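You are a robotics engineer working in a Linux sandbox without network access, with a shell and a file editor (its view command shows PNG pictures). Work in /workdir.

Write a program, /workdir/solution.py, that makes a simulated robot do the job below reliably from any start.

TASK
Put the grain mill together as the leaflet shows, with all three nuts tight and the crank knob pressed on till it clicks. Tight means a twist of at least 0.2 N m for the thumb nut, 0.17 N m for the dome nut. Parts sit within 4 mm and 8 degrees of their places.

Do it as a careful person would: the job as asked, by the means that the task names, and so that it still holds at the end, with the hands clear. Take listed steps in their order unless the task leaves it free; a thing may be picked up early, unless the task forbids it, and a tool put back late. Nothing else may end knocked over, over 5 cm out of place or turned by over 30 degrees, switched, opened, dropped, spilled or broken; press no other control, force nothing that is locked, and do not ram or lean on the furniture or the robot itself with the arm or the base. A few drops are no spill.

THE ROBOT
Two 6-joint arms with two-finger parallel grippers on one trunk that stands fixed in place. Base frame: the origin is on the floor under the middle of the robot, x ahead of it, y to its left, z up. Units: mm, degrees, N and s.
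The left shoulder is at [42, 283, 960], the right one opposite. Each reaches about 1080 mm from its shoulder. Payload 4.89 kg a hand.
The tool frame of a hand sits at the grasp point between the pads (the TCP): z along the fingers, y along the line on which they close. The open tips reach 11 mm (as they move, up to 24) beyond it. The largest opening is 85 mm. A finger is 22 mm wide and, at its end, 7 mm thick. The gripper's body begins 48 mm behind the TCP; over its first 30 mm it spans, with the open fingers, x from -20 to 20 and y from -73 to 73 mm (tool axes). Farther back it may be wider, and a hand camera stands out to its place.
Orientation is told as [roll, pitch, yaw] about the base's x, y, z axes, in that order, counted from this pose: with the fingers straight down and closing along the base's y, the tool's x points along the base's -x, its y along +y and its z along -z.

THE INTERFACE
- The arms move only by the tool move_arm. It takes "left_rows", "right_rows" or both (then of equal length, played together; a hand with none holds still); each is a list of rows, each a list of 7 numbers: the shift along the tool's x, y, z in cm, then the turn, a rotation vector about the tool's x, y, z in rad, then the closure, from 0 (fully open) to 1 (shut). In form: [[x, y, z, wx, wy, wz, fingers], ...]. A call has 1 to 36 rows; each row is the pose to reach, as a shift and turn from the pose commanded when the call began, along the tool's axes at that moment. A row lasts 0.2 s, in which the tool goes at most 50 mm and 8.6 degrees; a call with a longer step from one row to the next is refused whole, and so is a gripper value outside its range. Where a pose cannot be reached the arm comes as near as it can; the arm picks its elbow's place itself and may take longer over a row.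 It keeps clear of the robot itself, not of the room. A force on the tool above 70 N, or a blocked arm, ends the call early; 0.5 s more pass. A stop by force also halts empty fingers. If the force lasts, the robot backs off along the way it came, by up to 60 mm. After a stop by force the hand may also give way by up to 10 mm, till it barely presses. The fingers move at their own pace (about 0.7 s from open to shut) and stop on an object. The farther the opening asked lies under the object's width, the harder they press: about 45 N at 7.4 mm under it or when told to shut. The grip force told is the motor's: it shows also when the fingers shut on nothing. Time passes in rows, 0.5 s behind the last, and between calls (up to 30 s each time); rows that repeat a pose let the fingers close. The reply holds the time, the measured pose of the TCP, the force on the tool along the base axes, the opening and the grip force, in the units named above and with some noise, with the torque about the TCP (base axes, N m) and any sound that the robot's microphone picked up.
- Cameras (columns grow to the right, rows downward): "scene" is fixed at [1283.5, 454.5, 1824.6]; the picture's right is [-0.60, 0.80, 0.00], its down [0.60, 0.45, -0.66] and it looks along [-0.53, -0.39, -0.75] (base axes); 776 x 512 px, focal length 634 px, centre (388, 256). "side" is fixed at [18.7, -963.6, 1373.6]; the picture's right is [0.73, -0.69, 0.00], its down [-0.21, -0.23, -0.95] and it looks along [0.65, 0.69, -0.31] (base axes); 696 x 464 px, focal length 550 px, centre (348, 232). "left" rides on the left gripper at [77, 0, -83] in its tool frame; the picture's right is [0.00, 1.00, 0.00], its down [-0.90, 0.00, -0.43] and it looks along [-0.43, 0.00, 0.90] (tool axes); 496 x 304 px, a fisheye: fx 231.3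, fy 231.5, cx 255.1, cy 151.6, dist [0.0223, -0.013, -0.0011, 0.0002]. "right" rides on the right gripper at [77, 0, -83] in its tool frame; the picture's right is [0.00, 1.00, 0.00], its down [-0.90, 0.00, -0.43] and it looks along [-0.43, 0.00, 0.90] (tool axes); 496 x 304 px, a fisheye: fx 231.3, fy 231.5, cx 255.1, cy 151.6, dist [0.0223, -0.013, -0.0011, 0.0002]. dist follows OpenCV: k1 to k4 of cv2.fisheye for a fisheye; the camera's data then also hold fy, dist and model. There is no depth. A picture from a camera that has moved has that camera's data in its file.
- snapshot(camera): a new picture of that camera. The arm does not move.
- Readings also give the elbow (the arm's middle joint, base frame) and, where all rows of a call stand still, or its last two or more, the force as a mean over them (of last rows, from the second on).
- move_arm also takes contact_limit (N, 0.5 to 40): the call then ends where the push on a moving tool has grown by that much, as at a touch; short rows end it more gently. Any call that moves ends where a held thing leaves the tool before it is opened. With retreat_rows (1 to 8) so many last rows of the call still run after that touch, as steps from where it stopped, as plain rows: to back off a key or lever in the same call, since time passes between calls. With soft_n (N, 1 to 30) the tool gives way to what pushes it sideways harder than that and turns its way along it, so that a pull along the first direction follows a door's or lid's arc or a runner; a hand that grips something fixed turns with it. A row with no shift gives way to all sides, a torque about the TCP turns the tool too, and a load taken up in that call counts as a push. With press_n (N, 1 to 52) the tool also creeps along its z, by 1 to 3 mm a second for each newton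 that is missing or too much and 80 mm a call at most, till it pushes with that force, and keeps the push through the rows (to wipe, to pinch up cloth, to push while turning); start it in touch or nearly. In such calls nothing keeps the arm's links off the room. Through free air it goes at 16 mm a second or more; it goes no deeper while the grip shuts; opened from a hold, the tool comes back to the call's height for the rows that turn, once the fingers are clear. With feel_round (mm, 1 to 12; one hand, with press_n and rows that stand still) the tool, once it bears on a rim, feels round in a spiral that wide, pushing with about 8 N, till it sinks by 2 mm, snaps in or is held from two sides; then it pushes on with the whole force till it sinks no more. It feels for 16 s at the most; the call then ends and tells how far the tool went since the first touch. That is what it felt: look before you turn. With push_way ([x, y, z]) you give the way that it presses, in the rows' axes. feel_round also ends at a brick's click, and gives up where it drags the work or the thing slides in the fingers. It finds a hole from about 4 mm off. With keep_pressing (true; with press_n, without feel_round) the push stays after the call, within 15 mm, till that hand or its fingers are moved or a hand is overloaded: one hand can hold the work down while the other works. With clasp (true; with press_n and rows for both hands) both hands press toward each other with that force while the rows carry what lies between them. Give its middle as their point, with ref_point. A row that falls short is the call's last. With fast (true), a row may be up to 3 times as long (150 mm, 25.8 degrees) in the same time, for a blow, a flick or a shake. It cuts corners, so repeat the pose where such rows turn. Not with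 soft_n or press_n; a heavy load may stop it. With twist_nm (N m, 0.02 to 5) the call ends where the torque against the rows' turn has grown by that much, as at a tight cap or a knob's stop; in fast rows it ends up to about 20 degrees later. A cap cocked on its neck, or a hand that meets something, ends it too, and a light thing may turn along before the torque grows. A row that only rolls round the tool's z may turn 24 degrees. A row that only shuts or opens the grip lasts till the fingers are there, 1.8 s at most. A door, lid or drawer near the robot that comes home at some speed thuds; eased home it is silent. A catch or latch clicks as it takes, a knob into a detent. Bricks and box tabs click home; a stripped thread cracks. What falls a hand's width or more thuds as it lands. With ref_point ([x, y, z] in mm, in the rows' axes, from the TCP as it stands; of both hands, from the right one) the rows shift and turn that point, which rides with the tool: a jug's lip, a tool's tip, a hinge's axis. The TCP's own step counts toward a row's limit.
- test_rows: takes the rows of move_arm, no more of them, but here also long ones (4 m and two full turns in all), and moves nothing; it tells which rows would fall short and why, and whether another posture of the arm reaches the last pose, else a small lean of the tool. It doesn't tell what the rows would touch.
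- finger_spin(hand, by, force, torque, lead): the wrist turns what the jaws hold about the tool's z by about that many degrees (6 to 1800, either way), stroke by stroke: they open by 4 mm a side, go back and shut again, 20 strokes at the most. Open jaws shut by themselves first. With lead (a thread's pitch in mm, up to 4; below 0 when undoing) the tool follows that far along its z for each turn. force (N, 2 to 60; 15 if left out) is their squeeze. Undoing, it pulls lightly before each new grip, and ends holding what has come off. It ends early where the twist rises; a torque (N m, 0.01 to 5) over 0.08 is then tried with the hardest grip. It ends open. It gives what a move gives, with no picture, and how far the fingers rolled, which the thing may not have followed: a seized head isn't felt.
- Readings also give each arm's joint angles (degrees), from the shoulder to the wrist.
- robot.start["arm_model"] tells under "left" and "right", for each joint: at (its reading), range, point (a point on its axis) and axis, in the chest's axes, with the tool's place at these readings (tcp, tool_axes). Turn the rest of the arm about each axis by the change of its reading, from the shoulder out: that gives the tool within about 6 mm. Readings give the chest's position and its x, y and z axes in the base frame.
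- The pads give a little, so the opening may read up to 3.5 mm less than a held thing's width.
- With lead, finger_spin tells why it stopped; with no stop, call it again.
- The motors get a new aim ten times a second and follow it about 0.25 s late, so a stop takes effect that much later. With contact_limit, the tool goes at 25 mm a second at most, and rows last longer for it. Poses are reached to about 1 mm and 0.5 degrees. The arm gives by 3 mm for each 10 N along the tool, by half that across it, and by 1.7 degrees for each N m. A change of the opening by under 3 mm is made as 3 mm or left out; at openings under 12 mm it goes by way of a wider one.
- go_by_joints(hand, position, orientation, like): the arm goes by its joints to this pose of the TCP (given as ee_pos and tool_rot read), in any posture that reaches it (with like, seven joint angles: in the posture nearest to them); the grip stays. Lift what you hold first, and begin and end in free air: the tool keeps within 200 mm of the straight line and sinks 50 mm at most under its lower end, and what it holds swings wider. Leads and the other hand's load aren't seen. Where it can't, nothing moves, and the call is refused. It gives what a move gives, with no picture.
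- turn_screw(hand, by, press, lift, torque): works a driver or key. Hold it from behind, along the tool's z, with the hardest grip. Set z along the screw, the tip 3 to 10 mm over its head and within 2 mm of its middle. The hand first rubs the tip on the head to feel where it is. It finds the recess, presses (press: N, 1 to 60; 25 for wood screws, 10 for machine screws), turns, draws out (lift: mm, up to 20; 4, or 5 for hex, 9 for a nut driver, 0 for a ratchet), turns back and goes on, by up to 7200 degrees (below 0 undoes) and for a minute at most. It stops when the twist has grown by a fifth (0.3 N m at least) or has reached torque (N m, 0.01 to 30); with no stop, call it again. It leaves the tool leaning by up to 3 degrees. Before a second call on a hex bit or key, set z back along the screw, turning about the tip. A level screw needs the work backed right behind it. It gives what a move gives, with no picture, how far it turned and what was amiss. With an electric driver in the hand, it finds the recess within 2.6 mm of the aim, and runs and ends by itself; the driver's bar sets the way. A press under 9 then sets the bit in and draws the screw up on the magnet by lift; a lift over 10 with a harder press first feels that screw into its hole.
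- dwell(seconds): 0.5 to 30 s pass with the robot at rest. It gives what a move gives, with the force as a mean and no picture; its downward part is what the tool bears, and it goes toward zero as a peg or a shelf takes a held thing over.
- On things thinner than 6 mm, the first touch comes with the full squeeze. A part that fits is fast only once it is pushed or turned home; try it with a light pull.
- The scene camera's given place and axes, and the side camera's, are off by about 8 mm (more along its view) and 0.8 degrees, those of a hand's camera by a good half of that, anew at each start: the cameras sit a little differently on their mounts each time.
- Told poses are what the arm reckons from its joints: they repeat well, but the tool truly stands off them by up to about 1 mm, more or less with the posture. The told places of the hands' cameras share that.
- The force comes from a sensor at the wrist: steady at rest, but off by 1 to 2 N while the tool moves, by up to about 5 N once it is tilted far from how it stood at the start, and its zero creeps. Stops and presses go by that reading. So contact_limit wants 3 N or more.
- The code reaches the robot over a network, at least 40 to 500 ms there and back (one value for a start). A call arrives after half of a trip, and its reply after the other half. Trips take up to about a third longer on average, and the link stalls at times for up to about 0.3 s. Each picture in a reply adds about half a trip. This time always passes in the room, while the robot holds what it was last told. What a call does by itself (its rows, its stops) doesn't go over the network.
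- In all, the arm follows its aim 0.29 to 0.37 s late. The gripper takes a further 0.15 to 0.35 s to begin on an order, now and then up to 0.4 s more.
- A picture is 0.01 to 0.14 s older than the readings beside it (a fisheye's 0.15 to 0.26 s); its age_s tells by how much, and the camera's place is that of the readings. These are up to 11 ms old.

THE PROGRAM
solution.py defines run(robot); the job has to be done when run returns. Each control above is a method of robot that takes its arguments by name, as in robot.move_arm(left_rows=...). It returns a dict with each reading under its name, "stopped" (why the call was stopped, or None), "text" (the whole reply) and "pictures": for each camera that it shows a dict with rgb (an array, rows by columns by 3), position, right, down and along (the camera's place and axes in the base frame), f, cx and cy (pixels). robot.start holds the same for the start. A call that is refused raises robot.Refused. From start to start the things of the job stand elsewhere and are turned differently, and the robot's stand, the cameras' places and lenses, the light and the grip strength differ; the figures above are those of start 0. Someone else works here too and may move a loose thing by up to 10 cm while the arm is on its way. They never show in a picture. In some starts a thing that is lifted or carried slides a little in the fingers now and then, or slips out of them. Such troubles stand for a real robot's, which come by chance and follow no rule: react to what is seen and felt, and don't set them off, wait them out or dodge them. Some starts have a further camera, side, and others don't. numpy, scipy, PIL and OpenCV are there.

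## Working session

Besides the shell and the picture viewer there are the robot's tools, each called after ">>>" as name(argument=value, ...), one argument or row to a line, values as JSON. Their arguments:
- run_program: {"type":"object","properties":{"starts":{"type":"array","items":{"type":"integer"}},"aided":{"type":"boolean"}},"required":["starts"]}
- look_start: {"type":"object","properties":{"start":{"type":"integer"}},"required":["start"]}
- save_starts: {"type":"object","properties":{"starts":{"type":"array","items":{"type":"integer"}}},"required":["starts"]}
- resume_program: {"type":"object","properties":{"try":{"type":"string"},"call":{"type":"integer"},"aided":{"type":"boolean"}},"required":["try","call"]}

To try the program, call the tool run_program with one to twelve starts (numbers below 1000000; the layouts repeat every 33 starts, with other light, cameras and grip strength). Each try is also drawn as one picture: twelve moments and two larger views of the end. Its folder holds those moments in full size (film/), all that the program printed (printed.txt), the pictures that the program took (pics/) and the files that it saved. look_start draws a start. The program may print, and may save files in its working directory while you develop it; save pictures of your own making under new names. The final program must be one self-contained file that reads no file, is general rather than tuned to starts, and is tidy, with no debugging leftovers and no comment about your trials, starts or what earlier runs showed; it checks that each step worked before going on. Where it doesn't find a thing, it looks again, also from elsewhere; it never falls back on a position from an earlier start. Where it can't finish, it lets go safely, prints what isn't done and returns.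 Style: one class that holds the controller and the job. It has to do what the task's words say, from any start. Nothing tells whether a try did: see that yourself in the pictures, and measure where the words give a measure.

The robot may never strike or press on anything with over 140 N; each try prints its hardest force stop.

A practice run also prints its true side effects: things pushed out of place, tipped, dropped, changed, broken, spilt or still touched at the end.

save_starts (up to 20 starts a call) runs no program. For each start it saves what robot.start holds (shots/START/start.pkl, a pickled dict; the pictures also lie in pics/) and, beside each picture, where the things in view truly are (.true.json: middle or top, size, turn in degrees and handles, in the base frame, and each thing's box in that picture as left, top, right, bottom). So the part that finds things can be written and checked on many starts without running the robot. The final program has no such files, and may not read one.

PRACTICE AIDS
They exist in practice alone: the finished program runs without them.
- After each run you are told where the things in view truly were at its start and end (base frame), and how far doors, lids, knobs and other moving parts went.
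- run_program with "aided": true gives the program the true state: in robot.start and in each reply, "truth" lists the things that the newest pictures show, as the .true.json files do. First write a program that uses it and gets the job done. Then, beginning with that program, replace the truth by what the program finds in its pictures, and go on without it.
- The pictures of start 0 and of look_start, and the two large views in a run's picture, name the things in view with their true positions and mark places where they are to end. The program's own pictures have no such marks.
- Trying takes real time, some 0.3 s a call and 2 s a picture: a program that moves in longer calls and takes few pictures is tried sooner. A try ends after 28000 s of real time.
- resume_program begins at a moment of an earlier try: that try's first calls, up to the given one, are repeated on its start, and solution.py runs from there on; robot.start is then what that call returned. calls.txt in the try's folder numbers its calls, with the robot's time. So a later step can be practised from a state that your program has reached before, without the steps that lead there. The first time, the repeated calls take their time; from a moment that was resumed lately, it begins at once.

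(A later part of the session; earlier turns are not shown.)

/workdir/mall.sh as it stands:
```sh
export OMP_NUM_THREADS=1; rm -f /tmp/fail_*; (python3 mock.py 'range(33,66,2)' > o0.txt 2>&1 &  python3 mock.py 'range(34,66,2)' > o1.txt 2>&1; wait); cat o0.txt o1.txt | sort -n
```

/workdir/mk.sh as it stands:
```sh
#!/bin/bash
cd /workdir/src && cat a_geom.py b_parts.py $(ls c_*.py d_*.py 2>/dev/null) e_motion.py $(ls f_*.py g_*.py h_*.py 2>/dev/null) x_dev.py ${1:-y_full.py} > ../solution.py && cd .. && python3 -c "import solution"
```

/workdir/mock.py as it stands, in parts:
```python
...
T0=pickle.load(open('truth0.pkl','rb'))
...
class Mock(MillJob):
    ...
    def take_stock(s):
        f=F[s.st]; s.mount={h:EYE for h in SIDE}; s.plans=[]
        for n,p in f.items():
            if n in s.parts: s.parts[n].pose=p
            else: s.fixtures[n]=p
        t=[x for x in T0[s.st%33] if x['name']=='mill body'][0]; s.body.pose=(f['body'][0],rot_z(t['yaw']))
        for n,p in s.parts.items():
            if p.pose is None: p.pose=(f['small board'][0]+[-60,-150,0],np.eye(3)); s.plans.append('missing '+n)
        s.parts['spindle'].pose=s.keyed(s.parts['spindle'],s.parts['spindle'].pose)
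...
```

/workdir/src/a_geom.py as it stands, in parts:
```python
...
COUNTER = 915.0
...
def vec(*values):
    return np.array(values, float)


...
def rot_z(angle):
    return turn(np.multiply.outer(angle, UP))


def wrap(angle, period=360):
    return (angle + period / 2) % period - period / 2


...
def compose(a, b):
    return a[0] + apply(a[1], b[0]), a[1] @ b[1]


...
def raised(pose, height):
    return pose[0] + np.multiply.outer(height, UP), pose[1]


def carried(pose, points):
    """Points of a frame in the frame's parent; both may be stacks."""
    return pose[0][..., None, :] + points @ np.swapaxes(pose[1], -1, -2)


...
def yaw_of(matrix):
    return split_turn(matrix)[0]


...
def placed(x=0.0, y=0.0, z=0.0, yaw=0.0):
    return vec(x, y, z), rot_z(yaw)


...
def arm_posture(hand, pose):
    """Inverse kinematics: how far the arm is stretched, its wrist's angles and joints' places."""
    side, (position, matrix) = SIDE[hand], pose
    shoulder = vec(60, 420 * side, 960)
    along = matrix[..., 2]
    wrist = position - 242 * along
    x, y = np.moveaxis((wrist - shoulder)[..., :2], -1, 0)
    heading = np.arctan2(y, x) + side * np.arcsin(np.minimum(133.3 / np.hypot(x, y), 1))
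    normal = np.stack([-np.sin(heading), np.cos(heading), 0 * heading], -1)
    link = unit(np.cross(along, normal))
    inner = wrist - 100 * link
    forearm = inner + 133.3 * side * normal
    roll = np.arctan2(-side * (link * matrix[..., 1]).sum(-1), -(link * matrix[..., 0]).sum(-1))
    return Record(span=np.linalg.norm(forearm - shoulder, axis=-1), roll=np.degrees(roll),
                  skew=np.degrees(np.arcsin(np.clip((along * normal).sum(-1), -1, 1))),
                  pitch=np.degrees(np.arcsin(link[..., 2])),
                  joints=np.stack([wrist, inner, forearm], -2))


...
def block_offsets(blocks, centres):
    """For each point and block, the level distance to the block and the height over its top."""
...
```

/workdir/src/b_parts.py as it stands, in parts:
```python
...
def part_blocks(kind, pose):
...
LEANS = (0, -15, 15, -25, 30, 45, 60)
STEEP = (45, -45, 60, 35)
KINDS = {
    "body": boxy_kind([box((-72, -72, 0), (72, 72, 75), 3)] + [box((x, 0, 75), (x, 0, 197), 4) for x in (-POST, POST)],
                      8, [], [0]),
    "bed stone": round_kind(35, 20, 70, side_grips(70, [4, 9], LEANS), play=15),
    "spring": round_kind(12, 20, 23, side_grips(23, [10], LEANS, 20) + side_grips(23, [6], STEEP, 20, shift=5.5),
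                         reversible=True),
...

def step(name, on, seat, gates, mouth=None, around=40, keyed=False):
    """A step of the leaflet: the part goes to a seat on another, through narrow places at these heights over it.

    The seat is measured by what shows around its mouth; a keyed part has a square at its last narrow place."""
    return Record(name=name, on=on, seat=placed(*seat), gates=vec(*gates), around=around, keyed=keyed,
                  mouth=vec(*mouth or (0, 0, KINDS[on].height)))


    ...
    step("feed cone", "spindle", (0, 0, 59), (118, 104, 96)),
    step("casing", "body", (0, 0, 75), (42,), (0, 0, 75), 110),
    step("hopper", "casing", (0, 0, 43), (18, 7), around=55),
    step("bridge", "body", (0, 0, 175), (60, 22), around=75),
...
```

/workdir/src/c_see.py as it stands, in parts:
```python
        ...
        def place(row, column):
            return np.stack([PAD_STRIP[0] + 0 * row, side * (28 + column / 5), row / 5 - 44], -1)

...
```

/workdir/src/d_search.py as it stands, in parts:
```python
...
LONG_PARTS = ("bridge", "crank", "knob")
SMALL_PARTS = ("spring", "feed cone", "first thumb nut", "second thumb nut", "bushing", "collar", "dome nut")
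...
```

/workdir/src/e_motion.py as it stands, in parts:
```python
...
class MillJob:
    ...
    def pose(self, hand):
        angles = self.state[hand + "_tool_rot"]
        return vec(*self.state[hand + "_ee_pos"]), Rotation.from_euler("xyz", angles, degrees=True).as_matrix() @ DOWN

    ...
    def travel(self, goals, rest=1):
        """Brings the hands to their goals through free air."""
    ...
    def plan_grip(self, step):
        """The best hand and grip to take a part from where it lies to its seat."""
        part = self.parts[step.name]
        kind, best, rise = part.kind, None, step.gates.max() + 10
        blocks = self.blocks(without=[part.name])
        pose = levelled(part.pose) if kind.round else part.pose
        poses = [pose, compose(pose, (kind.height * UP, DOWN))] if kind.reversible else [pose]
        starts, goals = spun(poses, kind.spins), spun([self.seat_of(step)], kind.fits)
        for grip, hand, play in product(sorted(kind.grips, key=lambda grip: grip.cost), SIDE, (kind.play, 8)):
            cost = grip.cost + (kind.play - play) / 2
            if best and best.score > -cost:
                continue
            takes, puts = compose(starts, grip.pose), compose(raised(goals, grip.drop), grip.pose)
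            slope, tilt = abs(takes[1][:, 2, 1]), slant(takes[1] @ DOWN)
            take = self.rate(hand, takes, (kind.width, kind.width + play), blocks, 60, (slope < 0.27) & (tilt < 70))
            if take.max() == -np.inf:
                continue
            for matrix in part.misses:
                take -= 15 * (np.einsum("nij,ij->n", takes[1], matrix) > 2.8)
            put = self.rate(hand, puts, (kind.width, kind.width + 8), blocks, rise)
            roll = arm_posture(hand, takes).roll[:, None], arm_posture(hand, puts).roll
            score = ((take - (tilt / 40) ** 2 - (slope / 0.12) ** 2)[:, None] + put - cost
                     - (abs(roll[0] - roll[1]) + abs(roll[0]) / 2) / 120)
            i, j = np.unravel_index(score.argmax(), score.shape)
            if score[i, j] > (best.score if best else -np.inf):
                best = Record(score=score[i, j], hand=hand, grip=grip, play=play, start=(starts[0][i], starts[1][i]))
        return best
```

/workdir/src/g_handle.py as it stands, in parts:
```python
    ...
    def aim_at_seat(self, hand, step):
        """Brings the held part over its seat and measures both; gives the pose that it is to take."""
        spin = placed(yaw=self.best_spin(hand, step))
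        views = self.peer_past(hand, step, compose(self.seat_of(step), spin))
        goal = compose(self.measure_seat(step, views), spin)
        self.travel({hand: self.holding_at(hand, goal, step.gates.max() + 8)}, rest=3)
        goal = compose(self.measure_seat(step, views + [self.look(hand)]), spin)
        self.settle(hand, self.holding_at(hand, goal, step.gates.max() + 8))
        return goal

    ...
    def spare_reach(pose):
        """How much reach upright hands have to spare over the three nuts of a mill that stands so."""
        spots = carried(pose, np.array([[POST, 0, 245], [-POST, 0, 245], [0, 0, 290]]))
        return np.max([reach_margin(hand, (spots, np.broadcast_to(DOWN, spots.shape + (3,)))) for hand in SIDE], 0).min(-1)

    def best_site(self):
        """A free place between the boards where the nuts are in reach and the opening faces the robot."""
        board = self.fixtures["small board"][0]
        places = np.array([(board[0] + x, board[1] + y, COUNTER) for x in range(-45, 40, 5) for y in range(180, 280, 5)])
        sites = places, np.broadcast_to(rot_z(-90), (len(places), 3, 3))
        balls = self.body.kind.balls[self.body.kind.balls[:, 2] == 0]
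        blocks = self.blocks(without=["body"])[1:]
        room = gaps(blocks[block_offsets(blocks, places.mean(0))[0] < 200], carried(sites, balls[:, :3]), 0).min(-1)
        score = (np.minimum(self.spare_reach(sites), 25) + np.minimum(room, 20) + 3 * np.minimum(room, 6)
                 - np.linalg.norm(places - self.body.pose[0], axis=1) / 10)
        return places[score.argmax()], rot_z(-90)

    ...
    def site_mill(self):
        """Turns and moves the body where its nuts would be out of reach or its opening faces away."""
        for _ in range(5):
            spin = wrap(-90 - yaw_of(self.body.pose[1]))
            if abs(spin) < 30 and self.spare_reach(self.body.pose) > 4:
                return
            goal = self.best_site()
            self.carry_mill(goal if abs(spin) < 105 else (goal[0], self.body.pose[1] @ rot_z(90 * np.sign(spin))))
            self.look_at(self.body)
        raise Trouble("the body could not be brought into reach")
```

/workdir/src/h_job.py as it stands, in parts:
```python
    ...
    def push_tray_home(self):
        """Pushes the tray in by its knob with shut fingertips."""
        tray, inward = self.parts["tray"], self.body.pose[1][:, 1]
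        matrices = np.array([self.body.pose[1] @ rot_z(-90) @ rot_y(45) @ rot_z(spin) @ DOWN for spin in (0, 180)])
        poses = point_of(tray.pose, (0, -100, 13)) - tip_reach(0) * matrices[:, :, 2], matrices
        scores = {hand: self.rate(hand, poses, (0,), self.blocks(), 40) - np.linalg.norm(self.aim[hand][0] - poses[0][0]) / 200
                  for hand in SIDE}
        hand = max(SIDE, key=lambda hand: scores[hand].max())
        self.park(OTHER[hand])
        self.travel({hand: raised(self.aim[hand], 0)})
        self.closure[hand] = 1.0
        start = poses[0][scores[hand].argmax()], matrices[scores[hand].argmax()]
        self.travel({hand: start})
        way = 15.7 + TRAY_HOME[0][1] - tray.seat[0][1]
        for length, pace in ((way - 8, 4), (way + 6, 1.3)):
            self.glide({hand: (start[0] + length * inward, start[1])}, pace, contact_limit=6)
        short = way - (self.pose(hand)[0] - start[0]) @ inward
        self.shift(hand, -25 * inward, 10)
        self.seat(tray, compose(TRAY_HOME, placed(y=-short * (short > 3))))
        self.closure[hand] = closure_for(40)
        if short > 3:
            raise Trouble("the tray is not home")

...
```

```bash
cd /workdir/src; cat d_fit.py d_search.py; cd ..; cat ts.py; cat dv.py
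```

```text
# ---------------------------------------------------------------- fitting shapes to views

PROBES = np.arange(-10, 11) / 2
FAINT = 0.35


def edge_matches(shape, pose, view, eye, spread):
    """For each edge point that shows: its place, its normal per pixel, the picture's edge's offset and strength."""
    points, directions, shown = outline(shape, seen_from(pose, eye[0])[None])
    points, directions = carried(pose, points[shown]), directions[shown] @ pose[1].T
    whole = len(points)
    if whole:
        clear = sample(view.clear, to_pixels(view.lens, eye, points)[None], cv2.INTER_NEAREST)[0] > 0
        points, directions = points[clear], directions[clear]
    if len(points) < 4:
        return None
    rays = points - eye[0]
    pixel = np.linalg.norm(rays, axis=1, keepdims=True) / view.lens.focal[0]
    normals = unit(np.cross(rays, directions))
    probes = points[:, None] + (normals * pixel)[:, None] * PROBES[:, None] * max(spread / 2, 1)
    along = (unit(np.cross(normals, rays)) * pixel)[:, None]
    before, middle, after = (sample(view.shade, to_pixels(view.lens, eye, probes + k * along), cv2.INTER_CUBIC)
                             for k in (-1, 0, 1))
    colours = (before + middle + after) / 3
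    slope = np.linalg.norm(colours[:, 2:] - colours[:, :-2], axis=-1)
    drift = np.linalg.norm(after - before, axis=-1)[:, 2:-2] / 2
    left, peak, right = slope[:, :-2], slope[:, 1:-1], slope[:, 2:]
    offsets = (PROBES[2:-2] + (right - left) / 4 / np.maximum(2 * peak - left - right, 1e-6)) * max(spread / 2, 1)
    strength = np.where((peak >= left) & (peak > right), peak ** 2 / (peak ** 2 + 3 * drift ** 2 + FAINT ** 2), 0)
    best = (strength * peak ** 0.3 * np.exp(-0.5 * (offsets / spread) ** 2)).argmax(1)[:, None]
    offsets, strength = (np.take_along_axis(a, best, 1)[:, 0] for a in (offsets, strength))
    return Record(points=points, normals=normals / pixel, offsets=np.where(strength > 0, offsets, 0), strength=strength,
                  share=len(points) / whole)


def hover_height(shape, pose, ground):
    """How far a shape floats over the ground's blocks; below zero, how far it is sunk into them."""
    aside, above = block_offsets(ground, carried(pose, shape.cloud))
    return np.clip(0, above[aside < 1.5].min(), above[aside < -1.5].min())


def fit(shape, pose, sights, slack, anchor=None, ground=None, spreads=(2.5, 2, 1.5, 1, 1)):
    """Moves a shape till its edges lie on those of the views, given as pairs (view, eye).

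    Slack tells how far (3 shifts, 3 turns) the pose may stray from the anchor, or from resting on the ground."""
    anchor = anchor or pose
    centre, matrix = pose[0] + pose[1] @ shape.centre, pose[1]
    home = anchor[0] + anchor[1] @ shape.centre
    stiffness = np.diag(1 / vec(*slack) ** 2)
    for spread in spreads:
        matches = [edge_matches(shape, (centre - matrix @ shape.centre, matrix), view, eye, spread) for view, eye in sights]
        matches = [match for match in matches if match]
        if not matches:
            break
        rows = np.vstack([np.hstack([m.normals, np.radians(np.cross(m.points - centre, m.normals))]) for m in matches])
        offsets = np.concatenate([m.offsets for m in matches])
        trust = np.concatenate([m.strength * min(1, 50 / len(m.points)) for m in matches]) / 0.4 ** 2
        if ground is not None:
            home[2] = centre[2] - hover_height(shape, (centre - matrix @ shape.centre, matrix), ground)
        pull = stiffness @ np.append(home - centre, turn_of(anchor[1] @ matrix.T))
        step = np.zeros(6)
        for width in (spread, spread / 1.5, spread / 2):
            weighted = rows.T * trust / (1 + ((offsets - rows @ step) / width) ** 2)
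            step = np.linalg.solve(weighted @ rows + stiffness, weighted @ offsets + pull)
        centre, matrix = centre + step[:3], turn(step[3:]) @ matrix
    return centre - matrix @ shape.centre, matrix


def edge_score(shape, pose, sights):
    """The share of a shape's edges that the views bear out."""
    matches = [m for m in (edge_matches(shape, pose, view, eye, 1) for view, eye in sights) if m]
    return (sum(m.share * np.mean(m.strength * np.exp(-0.5 * (m.offsets / 0.7) ** 2)) for m in matches)
            / (sum(m.share for m in matches) + 0.1))


# ---------------------------------------------------------------- searching

PAINTS = {
    "wood": [(240, 213, 168), (217, 182, 126), (190, 143, 90), (140, 95, 55)],
    "grey stone": [(186, 180, 175), (150, 145, 140)],
    "pale stone": [(236, 223, 205), (220, 202, 178)],
    "steel": [(232, 230, 227), (185, 181, 176), (145, 140, 133)],
    "red": [(208, 143, 133), (191, 103, 97), (172, 62, 56), (120, 38, 33)],
    "brass": [(253, 253, 210), (248, 235, 115), (247, 239, 188), (222, 199, 110), (185, 148, 62), (138, 100, 35), (100, 70, 20)],
    "copper": [(241, 216, 175), (221, 175, 119), (193, 129, 80), (150, 85, 48), (98, 46, 19)],
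    "black": [(85, 83, 85), (60, 59, 60), (40, 39, 39), (20, 19, 19)],
    "white": [(238, 238, 236), (215, 212, 207), (180, 177, 172)],
    "green": [(110, 150, 105), (84, 131, 87), (55, 95, 55)],
    "felt": [(135, 135, 138), (105, 105, 108), (80, 80, 82)],
    "granite": [(120, 100, 85), (88, 74, 63), (55, 47, 42), (40, 31, 25)],
}


def paint_tables():
    """For each paint, how surely each of 32 x 32 x 32 colours is that paint rather than the ground."""
    def tone(rgb):
        red, green, blue = np.moveaxis(np.log(np.asarray(rgb) + 8.0), -1, 0)
        return np.stack([(red + green + blue) / 0.66, (red - green) / 0.065, (green - blue) / 0.09], -1)

    cube = tone(np.moveaxis(np.mgrid[4:256:8, 4:256:8, 4:256:8], 0, -1).reshape(-1, 1, 3))
    likely = {paint: ((1 + ((cube - tone(colours)) ** 2).sum(-1) / 6) ** -4).max(1) for paint, colours in PAINTS.items()}
    return {paint: (own / (own + 0.04 + likely["granite"] + likely["felt"] * (paint != "felt"))).astype(np.float32)
            for paint, own in likely.items()}


PAINT_TABLES = paint_tables()


def develop(view, mount, balls=None):
    """Adds the camera's true place and the maps that searching and fitting need to a view."""
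    view.eye = compose(view.tool, mount)
    view.clear = clear_of(view, mount, gripper_balls(view.opening) if balls is None else balls)
    view.vacant, view.maps = view.clear.copy(), {}
    view.shade = np.sqrt(view.rgb + 10)
    view.colours = ((blur(view.rgb, 0.6) // 8) @ [1024, 32, 1]).astype(np.int16)
    dy, dx = np.gradient(blur(view.shade, 0.6), axis=(0, 1))
    energy = (dx * dx + dy * dy).sum(-1) + 0.5 ** 2
    view.grain = np.dstack([(dy * dy - dx * dx).sum(-1), -2 * (dx * dy).sum(-1)]) / energy[..., None]
    return view


def paint_map(view, paint):
    if paint not in view.maps:
        view.maps[paint] = PAINT_TABLES[paint][view.colours] * view.vacant
    return view.maps[paint]


def soft_grain(view, sigma):
    if sigma not in view.maps:
        view.maps[sigma] = blur(view.grain * view.vacant[..., None], sigma) * max(sigma / 1.2, 1)
    return view.maps[sigma]


def lit_skin(shape, matrices, eyes):
    """Which skin points face upward and show, for each turn and eye (in the shape's frame)."""
    points = np.broadcast_to(shape.skin[:, 0] + 0.3 * shape.skin[:, 1], (len(eyes), len(shape.skin), 3))
    return (matrices[:, 2] @ shape.skin[:, 1].T > 0.4) & ~hidden(shape, points, eyes)


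def paint_score(shape, pose, sights):
    """How well the shape's upper faces have their paints in the views."""
    total = count = 0
    for view, eye in sights:
        lit = lit_skin(shape, pose[1][None], seen_from(pose, eye[0])[None])[0]
        for paint in set(shape.paints[lit]):
            pixels = to_pixels(view.lens, eye, carried(pose, shape.skin[lit & (shape.paints == paint), 0]))[None]
            clear = sample(view.clear, pixels, cv2.INTER_NEAREST) > 0
            total += PAINT_TABLES[paint][sample(view.colours, pixels, cv2.INTER_NEAREST)[clear]].sum()
            count += clear.sum()
    return total / (count + 1)


def match_score(shape, pose, sights):
    return edge_score(shape, pose, sights) * (0.3 + 0.7 * paint_score(shape, pose, sights))


def best_sights(views, spot, size, blocks, count=4):
    """The nearest views in which the spot's surroundings show."""
    ring = spot + np.vstack([circle(size / 2, 0, 8), [0, 0, 0]])
    rated = []
    for view in views:
        shown = sample(view.clear, to_pixels(view.lens, view.eye, ring)[None], cv2.INTER_NEAREST).mean()
        distance = np.linalg.norm(view.eye[0] - spot)
        line = spot + np.outer(np.arange(size / 2 + 15, distance, 5), unit(view.eye[0] - spot))
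        covered = len(line) and (gaps(blocks, line, 0) < 0).sum() > 2
        if shown > 0.4 and not covered and view.eye[0][2] - spot[2] > 0.45 * distance:
            rated.append((distance / shown, len(rated), view))
    return [(view, view.eye) for _, _, view in sorted(rated)[:count]]


def blank_out(mask, view, shape, pose):
    """Clears what a thing covers from a mask of the view."""
    for piece in shape.pieces:
        pixels = to_pixels(view.lens, view.eye, carried(pose, piece.rim))
        pixels = pixels[np.linalg.norm(pixels - view.lens.centre, axis=1) < 400].astype(np.int32)
        if len(pixels) > 2:
            hull = cv2.convexHull(pixels)
            cv2.fillConvexPoly(mask, hull, 0)
            cv2.polylines(mask, [hull], True, 0, 4)


def account_for(views, shape, pose):
    """Takes a thing that has been found out of what is left to search in the views."""
    for view in views:
        view.maps = {}
        blank_out(view.vacant, view, shape, pose)


def floors_near(look, spot, scene, reach):
    """What a thing may stand on round a spot: its usual floors, then the tops of the mill."""
    aside = block_offsets(scene.ground, spot)[0]
    return [look.floors] + [[top] for top in sorted(set(scene.ground[aside < reach / 2, -1].round())) if top > COUNTER + 60]


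def scan(shape, spot, matrices, floors, sights, reach):
    """The best place round the spot for each turn of the shape as it rests on one of the floors, best first."""
    step = np.clip(shape.size / 20, 2, 6)
    offsets = step * np.arange(-(reach // step), reach // step + 1)
    shifts = np.stack(np.meshgrid(offsets, offsets, vec(*floors) - floors[0]), -1).reshape(-1, 3).astype(np.float32)
    origins = spot - matrices @ shape.centre
    origins[:, 2] = floors[0] - (matrices[:, 2] @ shape.cloud.T).min(1)
    edges, paints = np.zeros((2, len(matrices), len(shifts)))

    def spread_out(view, eye, points, chosen):
        turns, picks = np.nonzero(chosen & (np.cumsum(chosen, 1) % (chosen.sum(1, keepdims=True) // 50 + 1) == 0))
        places = origins[turns] + apply(matrices[turns], points[turns, picks])
        pixels = to_pixels(view.lens, eye, places)
        slopes = np.stack([to_pixels(view.lens, eye, places + axis) - pixels for axis in np.eye(3)], 1)
        share = turns == np.arange(len(matrices))[:, None]
        table = pixels[:, None].astype(np.float32) + shifts @ slopes.astype(np.float32)
        return turns, picks, slopes, table, (share / (share.sum(1, keepdims=True) + 3)).astype(np.float32)

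    for view, eye in sights:
        eyes = apply(np.swapaxes(matrices, 1, 2), eye[0] - origins)
        points, directions, shown = outline(shape, eyes)
        turns, picks, slopes, table, share = spread_out(view, eye, points, shown)
        du, dv = unit(np.einsum("ni,nij->nj", apply(matrices[turns], directions[turns, picks]), slopes)).T
        sigma = 0.45 * step * view.lens.focal[0] / np.linalg.norm(eye[0] - spot)
        grain = sample(soft_grain(view, round(2 * sigma + 0.5) / 2), table)
        edges += (share * (du * du - dv * dv)) @ grain[..., 0] + (share * 2 * du * dv) @ grain[..., 1]
        points = np.broadcast_to(shape.skin[:, 0], (len(eyes), len(shape.skin), 3))
        turns, picks, slopes, table, share = spread_out(view, eye, points, lit_skin(shape, matrices, eyes))
        for paint in set(shape.paints[picks]):
            own = shape.paints[picks] == paint
            paints += share[:, own] @ sample(paint_map(view, paint), table[own], cv2.INTER_NEAREST)
    scores = edges / len(sights) * (0.3 + 0.7 * paints / len(sights))
    return [(scores[k].max(), (origins[k] + shifts[scores[k].argmax()], matrices[k])) for k in np.argsort(-scores.max(1))]


def leanings(*sets):
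    """Turns of a round part: for each tilt, so many directions."""
    return turn(np.vstack([circle(tilt, 0, count) for tilt, count in sets]))


def sweep(look, zone, views, scene, count):
    """The likeliest places of a thing in a zone (low and high corner), from a rough scan of its tiles."""
    reach = np.clip(look.shape.size, 26, 45)
    axes = [spaced(vec(low), vec(high), 1.9 * reach)[:, 0] for low, high in zip(*zone)]
    hits, spots = [], []
    for x, y in np.stack(np.meshgrid(*axes), -1).reshape(-1, 2):
        floors = [np.mean(floors) for floors in floors_near(look, vec(x, y, 0), scene, reach)]
        spot = vec(x, y, max(floors) + look.shape.centre[2])
        sights = best_sights(views, spot, 1.5 * reach, scene.screens, 3)
        if sights:
            hits += scan(look.shape, spot, look.few_turns, floors, sights, reach)[:3]
    for _, pose in sorted(hits, key=lambda hit: -hit[0]):
        spot = pose[0] + pose[1] @ look.shape.centre
        if all(np.linalg.norm((spot - other)[:2]) > look.reach for other in spots):
            spots.append(spot)
    return spots[:count]


def refit(look, pose, sights, scene, spread=2.0, upright=None):
    """Fits a thing that rests on the ground and scores it; standing upright is a little more likely."""
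    shape = look.shape
    upright = slant(pose[1]) < 1 if upright is None else upright
    if upright or not look.tips:
        matrix = rot_z(yaw_of(pose[1]))
        upright, pose = True, (pose[0] + (pose[1] - matrix) @ shape.centre, matrix)
    pose = fit(shape, pose, sights, LEVEL if upright else LOOSE, ground=scene.ground if look.rests else None,
               spreads=(spread, 2.5, 2, 1.5, 1, 1))
    afloat = hover_height(shape, pose, scene.ground) if look.rests else 0
    score = match_score(shape, pose, sights) * (1 if upright else 0.92) * (0.5 + 0.5 / (1 + (afloat / 4) ** 2))
    return Record(score=score, pose=pose, centre=pose[0] + pose[1] @ shape.centre, sights=sights)


def search(look, spots, views, scene, reach=None):
    """Fits of a thing round the spots, best first."""
    shape, rough = look.shape, []
    for spot in spots:
        sights = best_sights(views, spot, min(shape.size, 120), scene.screens, look.sights)
        if sights:
            floors = np.concatenate(floors_near(look, spot, scene, look.reach))
            found = scan(shape, spot, look.turns, floors, sights[:look.sights - 1], reach or look.reach)
            upright = [hit for hit in found[4:] if slant(hit[1][1]) < 1][:1]
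            rough += [(score * (1 - 0.1 * rank), pose, sights) for rank, (score, pose) in enumerate(upright + found[:4])]
    fits = [refit(look, pose, sights, scene, np.clip(shape.size / 35, 2, 5))
            for _, pose, sights in sorted(rough, key=lambda entry: -entry[0])[:15]]
    fits.sort(key=lambda found: -found.score)
    fits += [refit(look, found.pose, found.sights, scene, 2.5, upright) for found in fits[:3] for upright in (False, True)
             if not upright or 1 < slant(found.pose[1]) < 25]
    return sorted(fits, key=lambda found: -found.score)


def assign(candidates):
    """Gives each named thing one of its fits, no two at one place, so that the scores add up best."""
    places = []
    for found in sorted((found for fits in candidates.values() for found in fits), key=lambda found: -found.score):
        near = [k for k, place in enumerate(places) if np.linalg.norm((place - found.centre)[:2]) < 16]
        found.place = near[0] if near else len(places)
        places += [] if near else [found.centre]
    names = list(candidates)
    best = {(name, found.place): found for name in names for found in candidates[name][::-1]}
    gains = np.array([[max(best[name, k].score - 0.15, 0) ** 1.5 if (name, k) in best else 0 for k in range(len(places) + 1)]
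                      for name in names])
    return {names[i]: best[names[i], k] for i, k in zip(*linear_sum_assignment(-gains)) if gains[i, k] > 0}


def new_look(name, turns, few_turns, floors=(COUNTER, MAT), reach=None, rests=True):
    """How to search for a thing: the turns to try closely and roughly, and what it may stand on."""
    shape = SHAPES[name]
    return Record(shape=shape, least=LEAST_SCORES.get(name, 0.25), turns=turns, few_turns=few_turns, floors=floors, rests=rests, tips=slant(turns).max() > 1,
                  reach=reach or max(shape.size / 5, 8), sights=6 if shape.size > 200 else 4)


def yaws(step, end=360, start=0):
    return rot_z(np.arange(start, end, step))


LEAST_SCORES = {"spring": 0.17, "thumb nut": 0.19, "spindle": 0.15, "dome nut": 0.21}
FIRM = (1.2, 1.2, 0.5, 0.05, 0.05, 0.05)
LEVEL = (10, 10, 0.5, 0.3, 0.3, 10)
LOOSE = (8, 8, 1, 20, 20, 30)
TUMBLED = leanings((0, 1), (15, 6), (28, 10), (45, 12), (68, 12), (90, 24), (112, 12), (180, 1))
FEW_TUMBLED = leanings((0, 1), (30, 5), (90, 8))
TIPPED = leanings((0, 1), (12, 8), (24, 12))
FEW_TIPPED = leanings((0, 1), (15, 4))
LOOKS = {
    "body": new_look("body", yaws(6), yaws(10, 90), [COUNTER]),
    "tray": new_look("tray", np.vstack([yaws(6), yaws(12) @ rot_y(2)]), yaws(10, 180)),
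    "bridge": new_look("bridge", np.vstack([yaws(6, 180), yaws(12) @ rot_y(5)]), yaws(10, 180), (COUNTER, MAT, MAT + 10)),
    "crank": new_look("crank", np.vstack([yaws(8) @ tip for tip in turn([(0, 0, 0), (0, 9, 0), (0, -9, 0), (23, 0, 0), (-23, 0, 0)])]),
                      yaws(12, 180), (COUNTER, MAT, MAT + 10)),
    "spindle": new_look("spindle", yaws(360), yaws(360), [MAT], 20, rests=False),
    "knob": new_look("knob", TUMBLED, leanings((0, 1), (85, 12))),
    **{name: new_look(name, TIPPED, FEW_TIPPED) for name in ("bed stone", "runner stone", "casing", "hopper")},
    **{name: new_look(name, TUMBLED, FEW_TUMBLED)
       for name in ("spring", "feed cone", "thumb nut", "bushing", "collar", "dome nut")},
    **{name: new_look(name, yaws(3, 19, -18), yaws(5, 11, -10), [COUNTER], 40, rests=False) for name in FIXTURES},
}
LOOKALIKES = [("spring", "collar", "dome nut"), ("bed stone", "runner stone"), ("thumb nut", "bushing")]
BIG_PARTS = ("tray", "hopper", "casing", "runner stone", "bed stone")
LONG_PARTS = ("bridge", "crank", "knob")
SMALL_PARTS = ("spring", "feed cone", "first thumb nut", "second thumb nut", "bushing", "collar", "dome nut")


def sights_of(views):
    return [(view, view.eye) for view in views]


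def darkness(view, pose):
    """How bright the body's face is where its opening would be, against the band above; None if it does not show."""
    x, z = np.meshgrid(np.arange(-40.0, 41, 4), np.r_[38:51:3, 58:71:3])
    pixels = to_pixels(view.lens, view.eye, carried(pose, np.stack([x, np.full_like(x, -75), z], -1)))
    if sample(view.clear, pixels, cv2.INTER_NEAREST).mean() < 0.95:
        return None
    grey = sample(view.rgb, pixels).mean((1, 2))
    return grey[:5].mean() / grey[5:].mean()
from dv import *
def run_survey(V):
    floor=[block((700,0),COUNTER,(2000,2000),radius=5)]; scene=Record(screens=np.array(floor),ground=np.array(floor)); found={}; sc={}
    def best(n,spots):
        F=search(LOOKS[n],spots,V,scene); sc[n],found[n]=F[0].score,F[0].pose; return F[0].pose[0]
    b=best('body',sweep(LOOKS['body'],(vec(590,-200),vec(810,160)),V,scene,2))
    o=best('small board',sweep(LOOKS['small board'],(b[:2]+[-80,-310],b[:2]+[80,-150]),V,scene,2))
    for n,f in FIXTURES.items():
        if n not in found: best(n,[o+f.place+SHAPES[n].centre])
    scene.ground=np.array(floor+[b for n in ('small board','long board') for b in part_blocks(FIXTURES[n],found[n])])
    blocks=part_blocks(KINDS['body'],found['body'])+part_blocks(FIXTURES['leaflet'],found['leaflet'])
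    for n in ('body','sponge','leaflet'): account_for(V,SHAPES[n],found[n])
    l=found['long board'][0]; Z=[(o[:2]+[-130,-190],o[:2]+[150,170]),(l[:2]+[-130,-280],l[:2]+[130,300])]
    best('spindle',[carried(found['long board'],vec(60,-55,90)[None])[0]])
    for z,stage in ((1,('tray','hopper','casing','runner stone','bed stone')),(0,('bridge','crank','knob')),(0,('spring','feed cone','first thumb nut','second thumb nut','bushing','collar','dome nut'))):
      for least in (.42,.32,.2):
        scene.screens=np.array(blocks); names=[n for n in stage if n not in found]
        if not names: break
        fits={k:search(LOOKS[k],sweep(LOOKS[k],Z[z],V,scene,3 if SHAPES[k].size>60 else 5),V,scene) for k in {PART_KINDS[n] for n in names}}
        others=np.array([b for m,q in found.items() if m in PART_KINDS for b in part_blocks(KINDS[PART_KINDS[m]],q)])
        for n,f in assign({n:[f for f in fits[PART_KINDS[n]] if block_offsets(others,f.centre)[0].min()>5] for n in names}).items():
            if f.score>least:
                found[n],sc[n]=f.pose,f.score; account_for(V,shp(n),f.pose)
                if n in('tray','hopper','casing'): blocks+=part_blocks(KINDS[n],f.pose)
    return found,sc
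if __name__=='__main__':
  res={}
  for s in eval(sys.argv[1]):
    vs,T=loadv(s); V=[v for v in vs if v.name=='survey']; t=time.process_time()
    found,sc=run_survey(V); res[s]=found; out=[]
    for n in PART_KINDS:
        if n not in found: out.append(f'!!{n} none'); continue
        p=found[n]; c=p[0]+p[1]@shp(n).centre
        tc=[T[m] for m in T if PART_KINDS.get(m)==PART_KINDS[n]]
        if not tc: out+=[f'{n[:6]}? {sc[n]:.2f} t{slant(p[1]):.0f}']*int(sc[n]<.4); continue
        tt=min(tc,key=lambda x:np.linalg.norm(vec(*x['centre'])-c)); e=np.linalg.norm(vec(*tt['centre'])-c); dt=slant(p[1])-tt['tilt']
        if n in('spring','collar') and slant(p[1])>90: dt=180-slant(p[1])-tt['tilt']
        if e>8: out.append(f"!!{n[:9]} {sc[n]:.2f} e{e:.0f} t{tt['tilt']}")
        elif e>3.5 or abs(dt)>12 or sc[n]<.27: out.append(f"{n[:9]} {sc[n]:.2f} e{e:.0f} t{slant(p[1]):.0f}/{tt['tilt']}")
    rel=seen_from(found['small board'],vec(*T['bridge']['centre']))[:2]-[0,92]
    if abs(rel).max()>3: out.append(f'!!board {r1(rel,0)}')
    lf=found['leaflet'][0]-found['sponge'][0]-[-168,-306,0]; 
    if abs(lf).max()>6: out.append(f'leaf {r1(lf[:2],0)}')
    lf=found['scale'][0]-found['sponge'][0]-[-40,-180,0]; 
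    if abs(lf).max()>4: out.append(f'scale {r1(lf[:2],0)}')
    print(s,f'{time.process_time()-t:.0f}s',' | '.join(out),flush=True)
  pickle.dump(res,open(f'found{sys.argv[2]}.pkl','wb'))
import pickle,glob,time,sys
from solution import *
from mont import mont
from ds import hcat,vcat
STARTS=sorted(int(f[6:-4]) for f in glob.glob('views/*.pkl'))
T0=pickle.load(open('/workdir/truth0.pkl','rb'))
def tnames(tr):
    return Dev.truth(None,{'truth':tr})
def loadv(st):
    vs,M=pickle.load(open(f'views/{st}.pkl','rb')); T={}
    for v in vs: v.rgb=v.rgb.astype(np.float32); v.mount=M[v.hand]; develop(v,v.mount)
    for v in vs[::-1]: T.update(tnames(v.truth))
    T.update(tnames(T0[st%33]))
    if 'crank knob' in T: T['knob']=T['crank knob']
    return vs,T
def grid(v,c,half,n):
    a=unit(vec(*c)-v.eye[0]); r=unit(np.cross(a,UP)) if abs(a[2])<.995 else vec(0,-1,0); d=np.cross(a,r); g=np.linspace(-half,half,n)
    return vec(*c)+g[None,:,None]*r+g[:,None,None]*d,(a,r,d)
def crop(v,c,half,n=160,gain=1.25,pts=None,cols=None):
    P,(a,r,d)=grid(v,c,half,n); im=sample(v.rgb,to_pixels(v.lens,v.eye,P),cv2.INTER_CUBIC)
    im=np.ascontiguousarray((255*(np.clip(im,0,255)/255)**(1/gain)).astype(np.uint8)[...,::-1])
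    if pts is not None:
        q=pts-v.eye[0]; D=np.linalg.norm(vec(*c)-v.eye[0]); q=q/(q@a)[:,None]*D
        for k,(x,y) in enumerate(zip((q@r/half+1)/2*(n-1),(q@d/half+1)/2*(n-1))):
            if 0<=x<n-1 and 0<=y<n-1: im[int(round(y)),int(round(x))]=(0,255,0) if cols is None else cols[k]
    return im
def near(vs,c,k=1):
    out=[]
    for v in vs:
        u=to_pixels(v.lens,v.eye,vec(*c))
        if 40<u[0]<456 and 20<u[1]<(240 if 215<u[0]<295 else 165): out.append((np.linalg.norm(v.eye[0]-c),len(out),v))
    return [v for _,_,v in sorted(out)[:k]]
def S(vs): return [(v,v.eye) for v in vs]
def over(v,shape,pose,half,n=200,**k):
    p,d,s=outline(shape,seen_from(pose,v.eye[0])[None]); return crop(v,pose[0]+pose[1]@shape.centre,half,n,pts=carried(pose,p[s]),**k)
def shp(n): return SHAPES[PART_KINDS.get(n,n)]
def tpose(t): return (vec(t['centre'][0],t['centre'][1],t['foot_top_z'][0]),rot_z(t['yaw']))
def ortho(vs,xr,yr,z,s=.5,st=20,gain=1.3):
    y,x=np.meshgrid(np.arange(yr[1],yr[0],-s),np.arange(xr[1],xr[0],-s)); G=np.stack([x,y,0*x+z],-1); I=[];W=[]
    for v in vs:
        u=to_pixels(v.lens,v.eye,G); I.append(sample(v.rgb,u,cv2.INTER_CUBIC)); W.append(sample(v.clear,u,0)*(300/np.linalg.norm(G-v.eye[0],axis=-1))**6)
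    I=np.array(I);W=np.array(W)[...,None]; im=(I*W).sum(0)/(W.sum(0)+1e-9)
    im=np.ascontiguousarray((255*(np.clip(im,0,255)/255)**(1/gain)).astype(np.uint8)[...,::-1])
    for a in range(int(np.ceil(xr[0]/st))*st,xr[1],st):
        for b in range(int(np.ceil(yr[0]/st))*st,yr[1],st):
            q=(int((yr[1]-b)/s),int((xr[1]-a)/s)); cv2.circle(im,q,1,(0,255,0) if a%100 or b%100 else (0,0,255),-1)
            if a%100==0 and b%100==0: cv2.putText(im,f'{a},{b}',q,0,.35,(0,255,255))
    return im
```

```bash
cd /workdir/src && python3 - <<'E'
import re
def sub(f,a,b,n=1):
    s=open(f).read(); assert s.count(a)>=1,(f,a); 
    if n: assert s.count(a)==n,(f,a,s.count(a))
    open(f,'w').write(s.replace(a,b))
sub('a_geom.py','np.arctan2(-side * (link * matrix[..., 1]).sum(-1), ','np.arctan2((link * matrix[..., 1]).sum(-1), ')
sub('b_parts.py','def step(name, on, seat, gates, mouth=None, around=40, keyed=False):','def step(name, on, seat, gates, mouth=None, around=40, keyed=False, rise=None):')
sub('b_parts.py','''    The seat is measured by what shows around its mouth; a keyed part has a square at its last narrow place."""''','''    It comes in from rise over the seat, which is measured by what shows around its mouth.
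    A keyed part has a square at its last narrow place."""''')
sub('b_parts.py','''                  mouth=vec(*mouth or (0, 0, KINDS[on].height)))''','''                  mouth=vec(*mouth or (0, 0, KINDS[on].height)), rise=rise or max(gates) + 8)''')
sub('b_parts.py','(42,), (0, 0, 75), 110),','(42,), (0, 0, 75), 110, rise=170),')
sub('b_parts.py','(18, 7), around=55),','(18, 7), around=55, rise=127),')
sub('e_motion.py','None, step.gates.max() + 10','None, step.rise + 2')
sub('g_handle.py','step.gates.max() + 10','step.rise + 2')
sub('g_handle.py','step.gates.max() + 8','step.rise',3)
sub('h_job.py','''        self.travel({hand: raised(self.aim[hand], 0)})\n''','')
sub('b_parts.py','STEEP = (45, -45, 60, 35)','STEEP = (45, -45, 60, 35, 75, 90)')
E
cat > /workdir/ed.py <<'E'
def sub(f,a,b,n=1):
    f='/workdir/src/'+f; s=open(f).read(); assert s.count(a)>=1,('missing',f,a)
    if n: assert s.count(a)==n,(f,a,s.count(a))
    open(f,'w').write(s.replace(a,b))
def method(f,name,new):
    """replace a whole def (method or function) by new text"""
    import re
    f='/workdir/src/'+f; L=open(f).read().split('\n')
    i=[k for k,l in enumerate(L) if re.match(r'\s*def '+name+r'\(',l)]; assert len(i)==1,(name,i); i=i[0]
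    ind=len(L[i])-len(L[i].lstrip()); j=i+1
    while j<len(L) and (not L[j].strip() or len(L[j])-len(L[j].lstrip())>ind): j+=1
    while not L[j-1].strip(): j-=1
    if L[i-1].strip().startswith('@'): i-=1
    L[i:j]=new.strip('\n').split('\n') if new.strip() else []
    if not new.strip() and not L[i-1].strip() and i<len(L) and not L[i].strip(): del L[i]
    open(f,'w').write('\n'.join(L))
E
cd /workdir; python3 - <<'E'
from ed import *
method('g_handle.py','best_site','''
    def site_score(self, sites):
        """Rates places for the body, as far as there is a lack of reach over its nuts or of room round it."""
        outline = carried(sites, self.body.kind.balls[self.body.kind.balls[:, 2] == 0, :3])
        small = [each for name in LONG_PARTS + SMALL_PARTS if self.parts[name].pose is not None
                 for each in part_blocks(self.parts[name].kind, self.parts[name].pose)]
        room, elbow_room = (block_offsets(blocks, outline)[0].min((-2, -1), initial=99)
                            for blocks in (self.blocks(without=["body"])[1:], np.reshape(small, (-1, 8))))
        return Record(reach=self.spare_reach(sites), room=room, elbow_room=elbow_room)

    def best_site(self):
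        """A free place between the boards where the nuts are in reach and the opening faces the robot."""
        board = self.fixtures["small board"][0]
        places = np.array([(board[0] + x, board[1] + y, COUNTER) for x in range(-45, 40, 5) for y in range(190, 280, 5)])
        site = self.site_score((places, np.broadcast_to(rot_z(-90), (len(places), 3, 3))))
        score = (np.minimum(site.reach, 25) + 3 * np.minimum(site.room, 9) + np.minimum(site.elbow_room, 58)
                 - np.linalg.norm(places - self.body.pose[0], axis=1) / 10)
        return places[score.argmax()], rot_z(-90)
''')
sub('g_handle.py','''        """Turns and moves the body where its nuts would be out of reach or its opening faces away."""
        for _ in range(5):
            spin = wrap(-90 - yaw_of(self.body.pose[1]))
            if abs(spin) < 30 and self.spare_reach(self.body.pose) > 4:
                return
''','''        """Turns and moves the body where its nuts would be out of reach, its opening faces away or it crowds the parts."""
        for moves in range(5):
            spin, site = wrap(-90 - yaw_of(self.body.pose[1])), self.site_score(self.body.pose)
            if abs(spin) < 30 and site.reach > 4 and (moves or site.elbow_room > 45):
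                return
''')
s=open('mock.py').read()
s=s.replace("        t=[x for x in T0","        s.parts['crank'].pose=compose(f['crank'],placed(-45))\n        t=[x for x in T0")
open('mock.py','w').write(s)
E
./mk.sh; bash mall.sh | cut -c1-420
```

```text
0 cpu1 t165 n58 p11 MOVE[-32.0, 8.0]-91 MOVE[0.0, 0.0]0 MOVE[0.0, 0.0]0 MOVE[0.0, 0.0]0 MOVE[0.0, 0.0]0 !!site_mill: the body could not be brought into reach @ {}
1 cpu9 t1344 n357 p135 MOVE[-2.0, 4.0]-93 feed co:r-14/t20 collar:r-23/t14 knob:r-20/t22 {}
2 cpu10 t1368 n364 p137 missing spring MOVE[2.0, 19.0]-90 MOVE[0.0, 0.0]-86 feed co:r-12/t29 bushing:r-10/t15 collar:l-12/t15 {}
3 cpu9 t1270 n335 p128 !!spring: there is no room to grip the spring @put_in>pick>reach_for feed co:r-12/t10 collar:r-12/t15 {}
4 cpu9 t1324 n352 p135 MOVE[2.0, 4.0]-12 feed co:r-13/t30 collar:r-16/t15 knob:r-10/t20 {}
5 cpu10 t1339 n355 p135 MOVE[-14.0, 3.0]-91 feed co:r-13/t30 {}
6 cpu10 t1291 n339 p133 spring:r-16/t28 feed co:r-17/t45 collar:r-11/t0 knob:r-10/t21 {}
7 cpu10 t1318 n352 p135 MOVE[-0.0, 12.0]2 feed co:r-13/t30 {}
8 cpu9 t1218 n324 p125 MOVE[-20.0, 33.0]-5 feed co:r-12/t45 collar:l-11/t28 knob:r-10/t25 !!mount_tray: no free way to a pose @slide_tray_in>pick>reach_for>reach_for>locate>confirm>inspect>park {'reach:press_knob:mount_knob': -8}
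9 cpu10 t1320 n352 p135 MOVE[2.0, 12.0]3 feed co:r-13/t30 {}
10 cpu10 t1292 n344 p130 MOVE[-57.0, 14.0]0 feed co:r-12/t30 bushing:r-10/t25 collar:r-12/t0 !!crank: there is no room to grip the crank @put_in>pick>reach_for {}
11 cpu10 t1296 n339 p130 MOVE[6.0, -0.0]5 feed co:r-14/t15 bridge:r-21/t15 collar:r-9/t0 !!crank: there is no room to grip the crank @put_in>pick>reach_for knob:r-23/t18 {}
12 cpu10 t1329 n353 p135 MOVE[1.0, 10.0]80 feed co:r-13/t30 {}
13 cpu9 t1214 n322 p125 MOVE[-18.0, 18.0]-13 spring:r-14/t44 feed co:r-13/t36 collar:r-12/t15 knob:r-22/t25 !!set_crank: no free way to a pose @park {}
14 cpu9 t1266 n332 p128 feed co:r-12/t30 first t:r-13/t20 second :r-9/t18 collar:r-12/t15 !!crank: there is no room to grip the crank @put_in>pick>reach_for {}
15 cpu10 t1311 n350 p135 missing spring MOVE[1.0, 15.0]-12 feed co:r-13/t45 collar:r-13/t15 {}
16 cpu9 t1144 n301 p117 feed co:r-11/t8 collar:r-12/t0 !!mount_knob: there is no room to grip the knob @mount_part>put_in>pick>reach_for {}
17 cpu10 t1367 n365 p137 MOVE[-3.0, 16.0]-90 MOVE[0.0, 0.0]-85 feed co:r-12/t31 {}
18 cpu9 t1321 n342 p133 feed co:r-12/t31 collar:r-42/t36 knob:r-21/t16 {}
19 cpu10 t1366 n365 p137 MOVE[-1.0, 23.0]-90 MOVE[0.0, 0.0]-90 feed co:r-13/t30 {}
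20 cpu10 t1307 n342 p133 feed co:r-13/t30 collar:r-10/t0 {}
21 cpu9 t1275 n344 p130 MOVE[17.0, 11.0]-1 feed co:r-13/t19 !!collar: there is no room to grip the collar @put_in>pick>reach_for {}
22 cpu9 t1106 n293 p114 MOVE[1.0, 25.0]2 !!feed cone: there is no room to grip the feed cone @put_in>pick>reach_for collar:r-11/t0 !!mount_knob: there is no room to grip the knob @mount_part>put_in>pick>reach_for {}
24 cpu10 t1330 n354 p135 MOVE[-0.0, 9.0]-10 feed co:r-13/t30 collar:r-15/t15 knob:r-13/t20 {}
25 cpu9 t1319 n348 p133 feed co:r-12/t30 bridge:r-13/t15 collar:r-10/t0 {}
27 cpu9 t1328 n356 p135 MOVE[-2.0, 17.0]7 feed co:r-14/t30 collar:r-9/t0 {}
28 cpu8 t1222 n322 p125 MOVE[-71.0, 38.0]100 feed co:r-13/t10 collar:r-12/t15 knob:r-23/t25 !!mount_tray: no free way to a pose @slide_tray_in>pick>reach_for>reach_for>locate>confirm>inspect>park {'reach:press_knob:mount_knob': -8}
29 cpu9 t1314 n352 p135 MOVE[1.0, 13.0]-9 feed co:r-13/t30 first t:r-13/t51 {}
```

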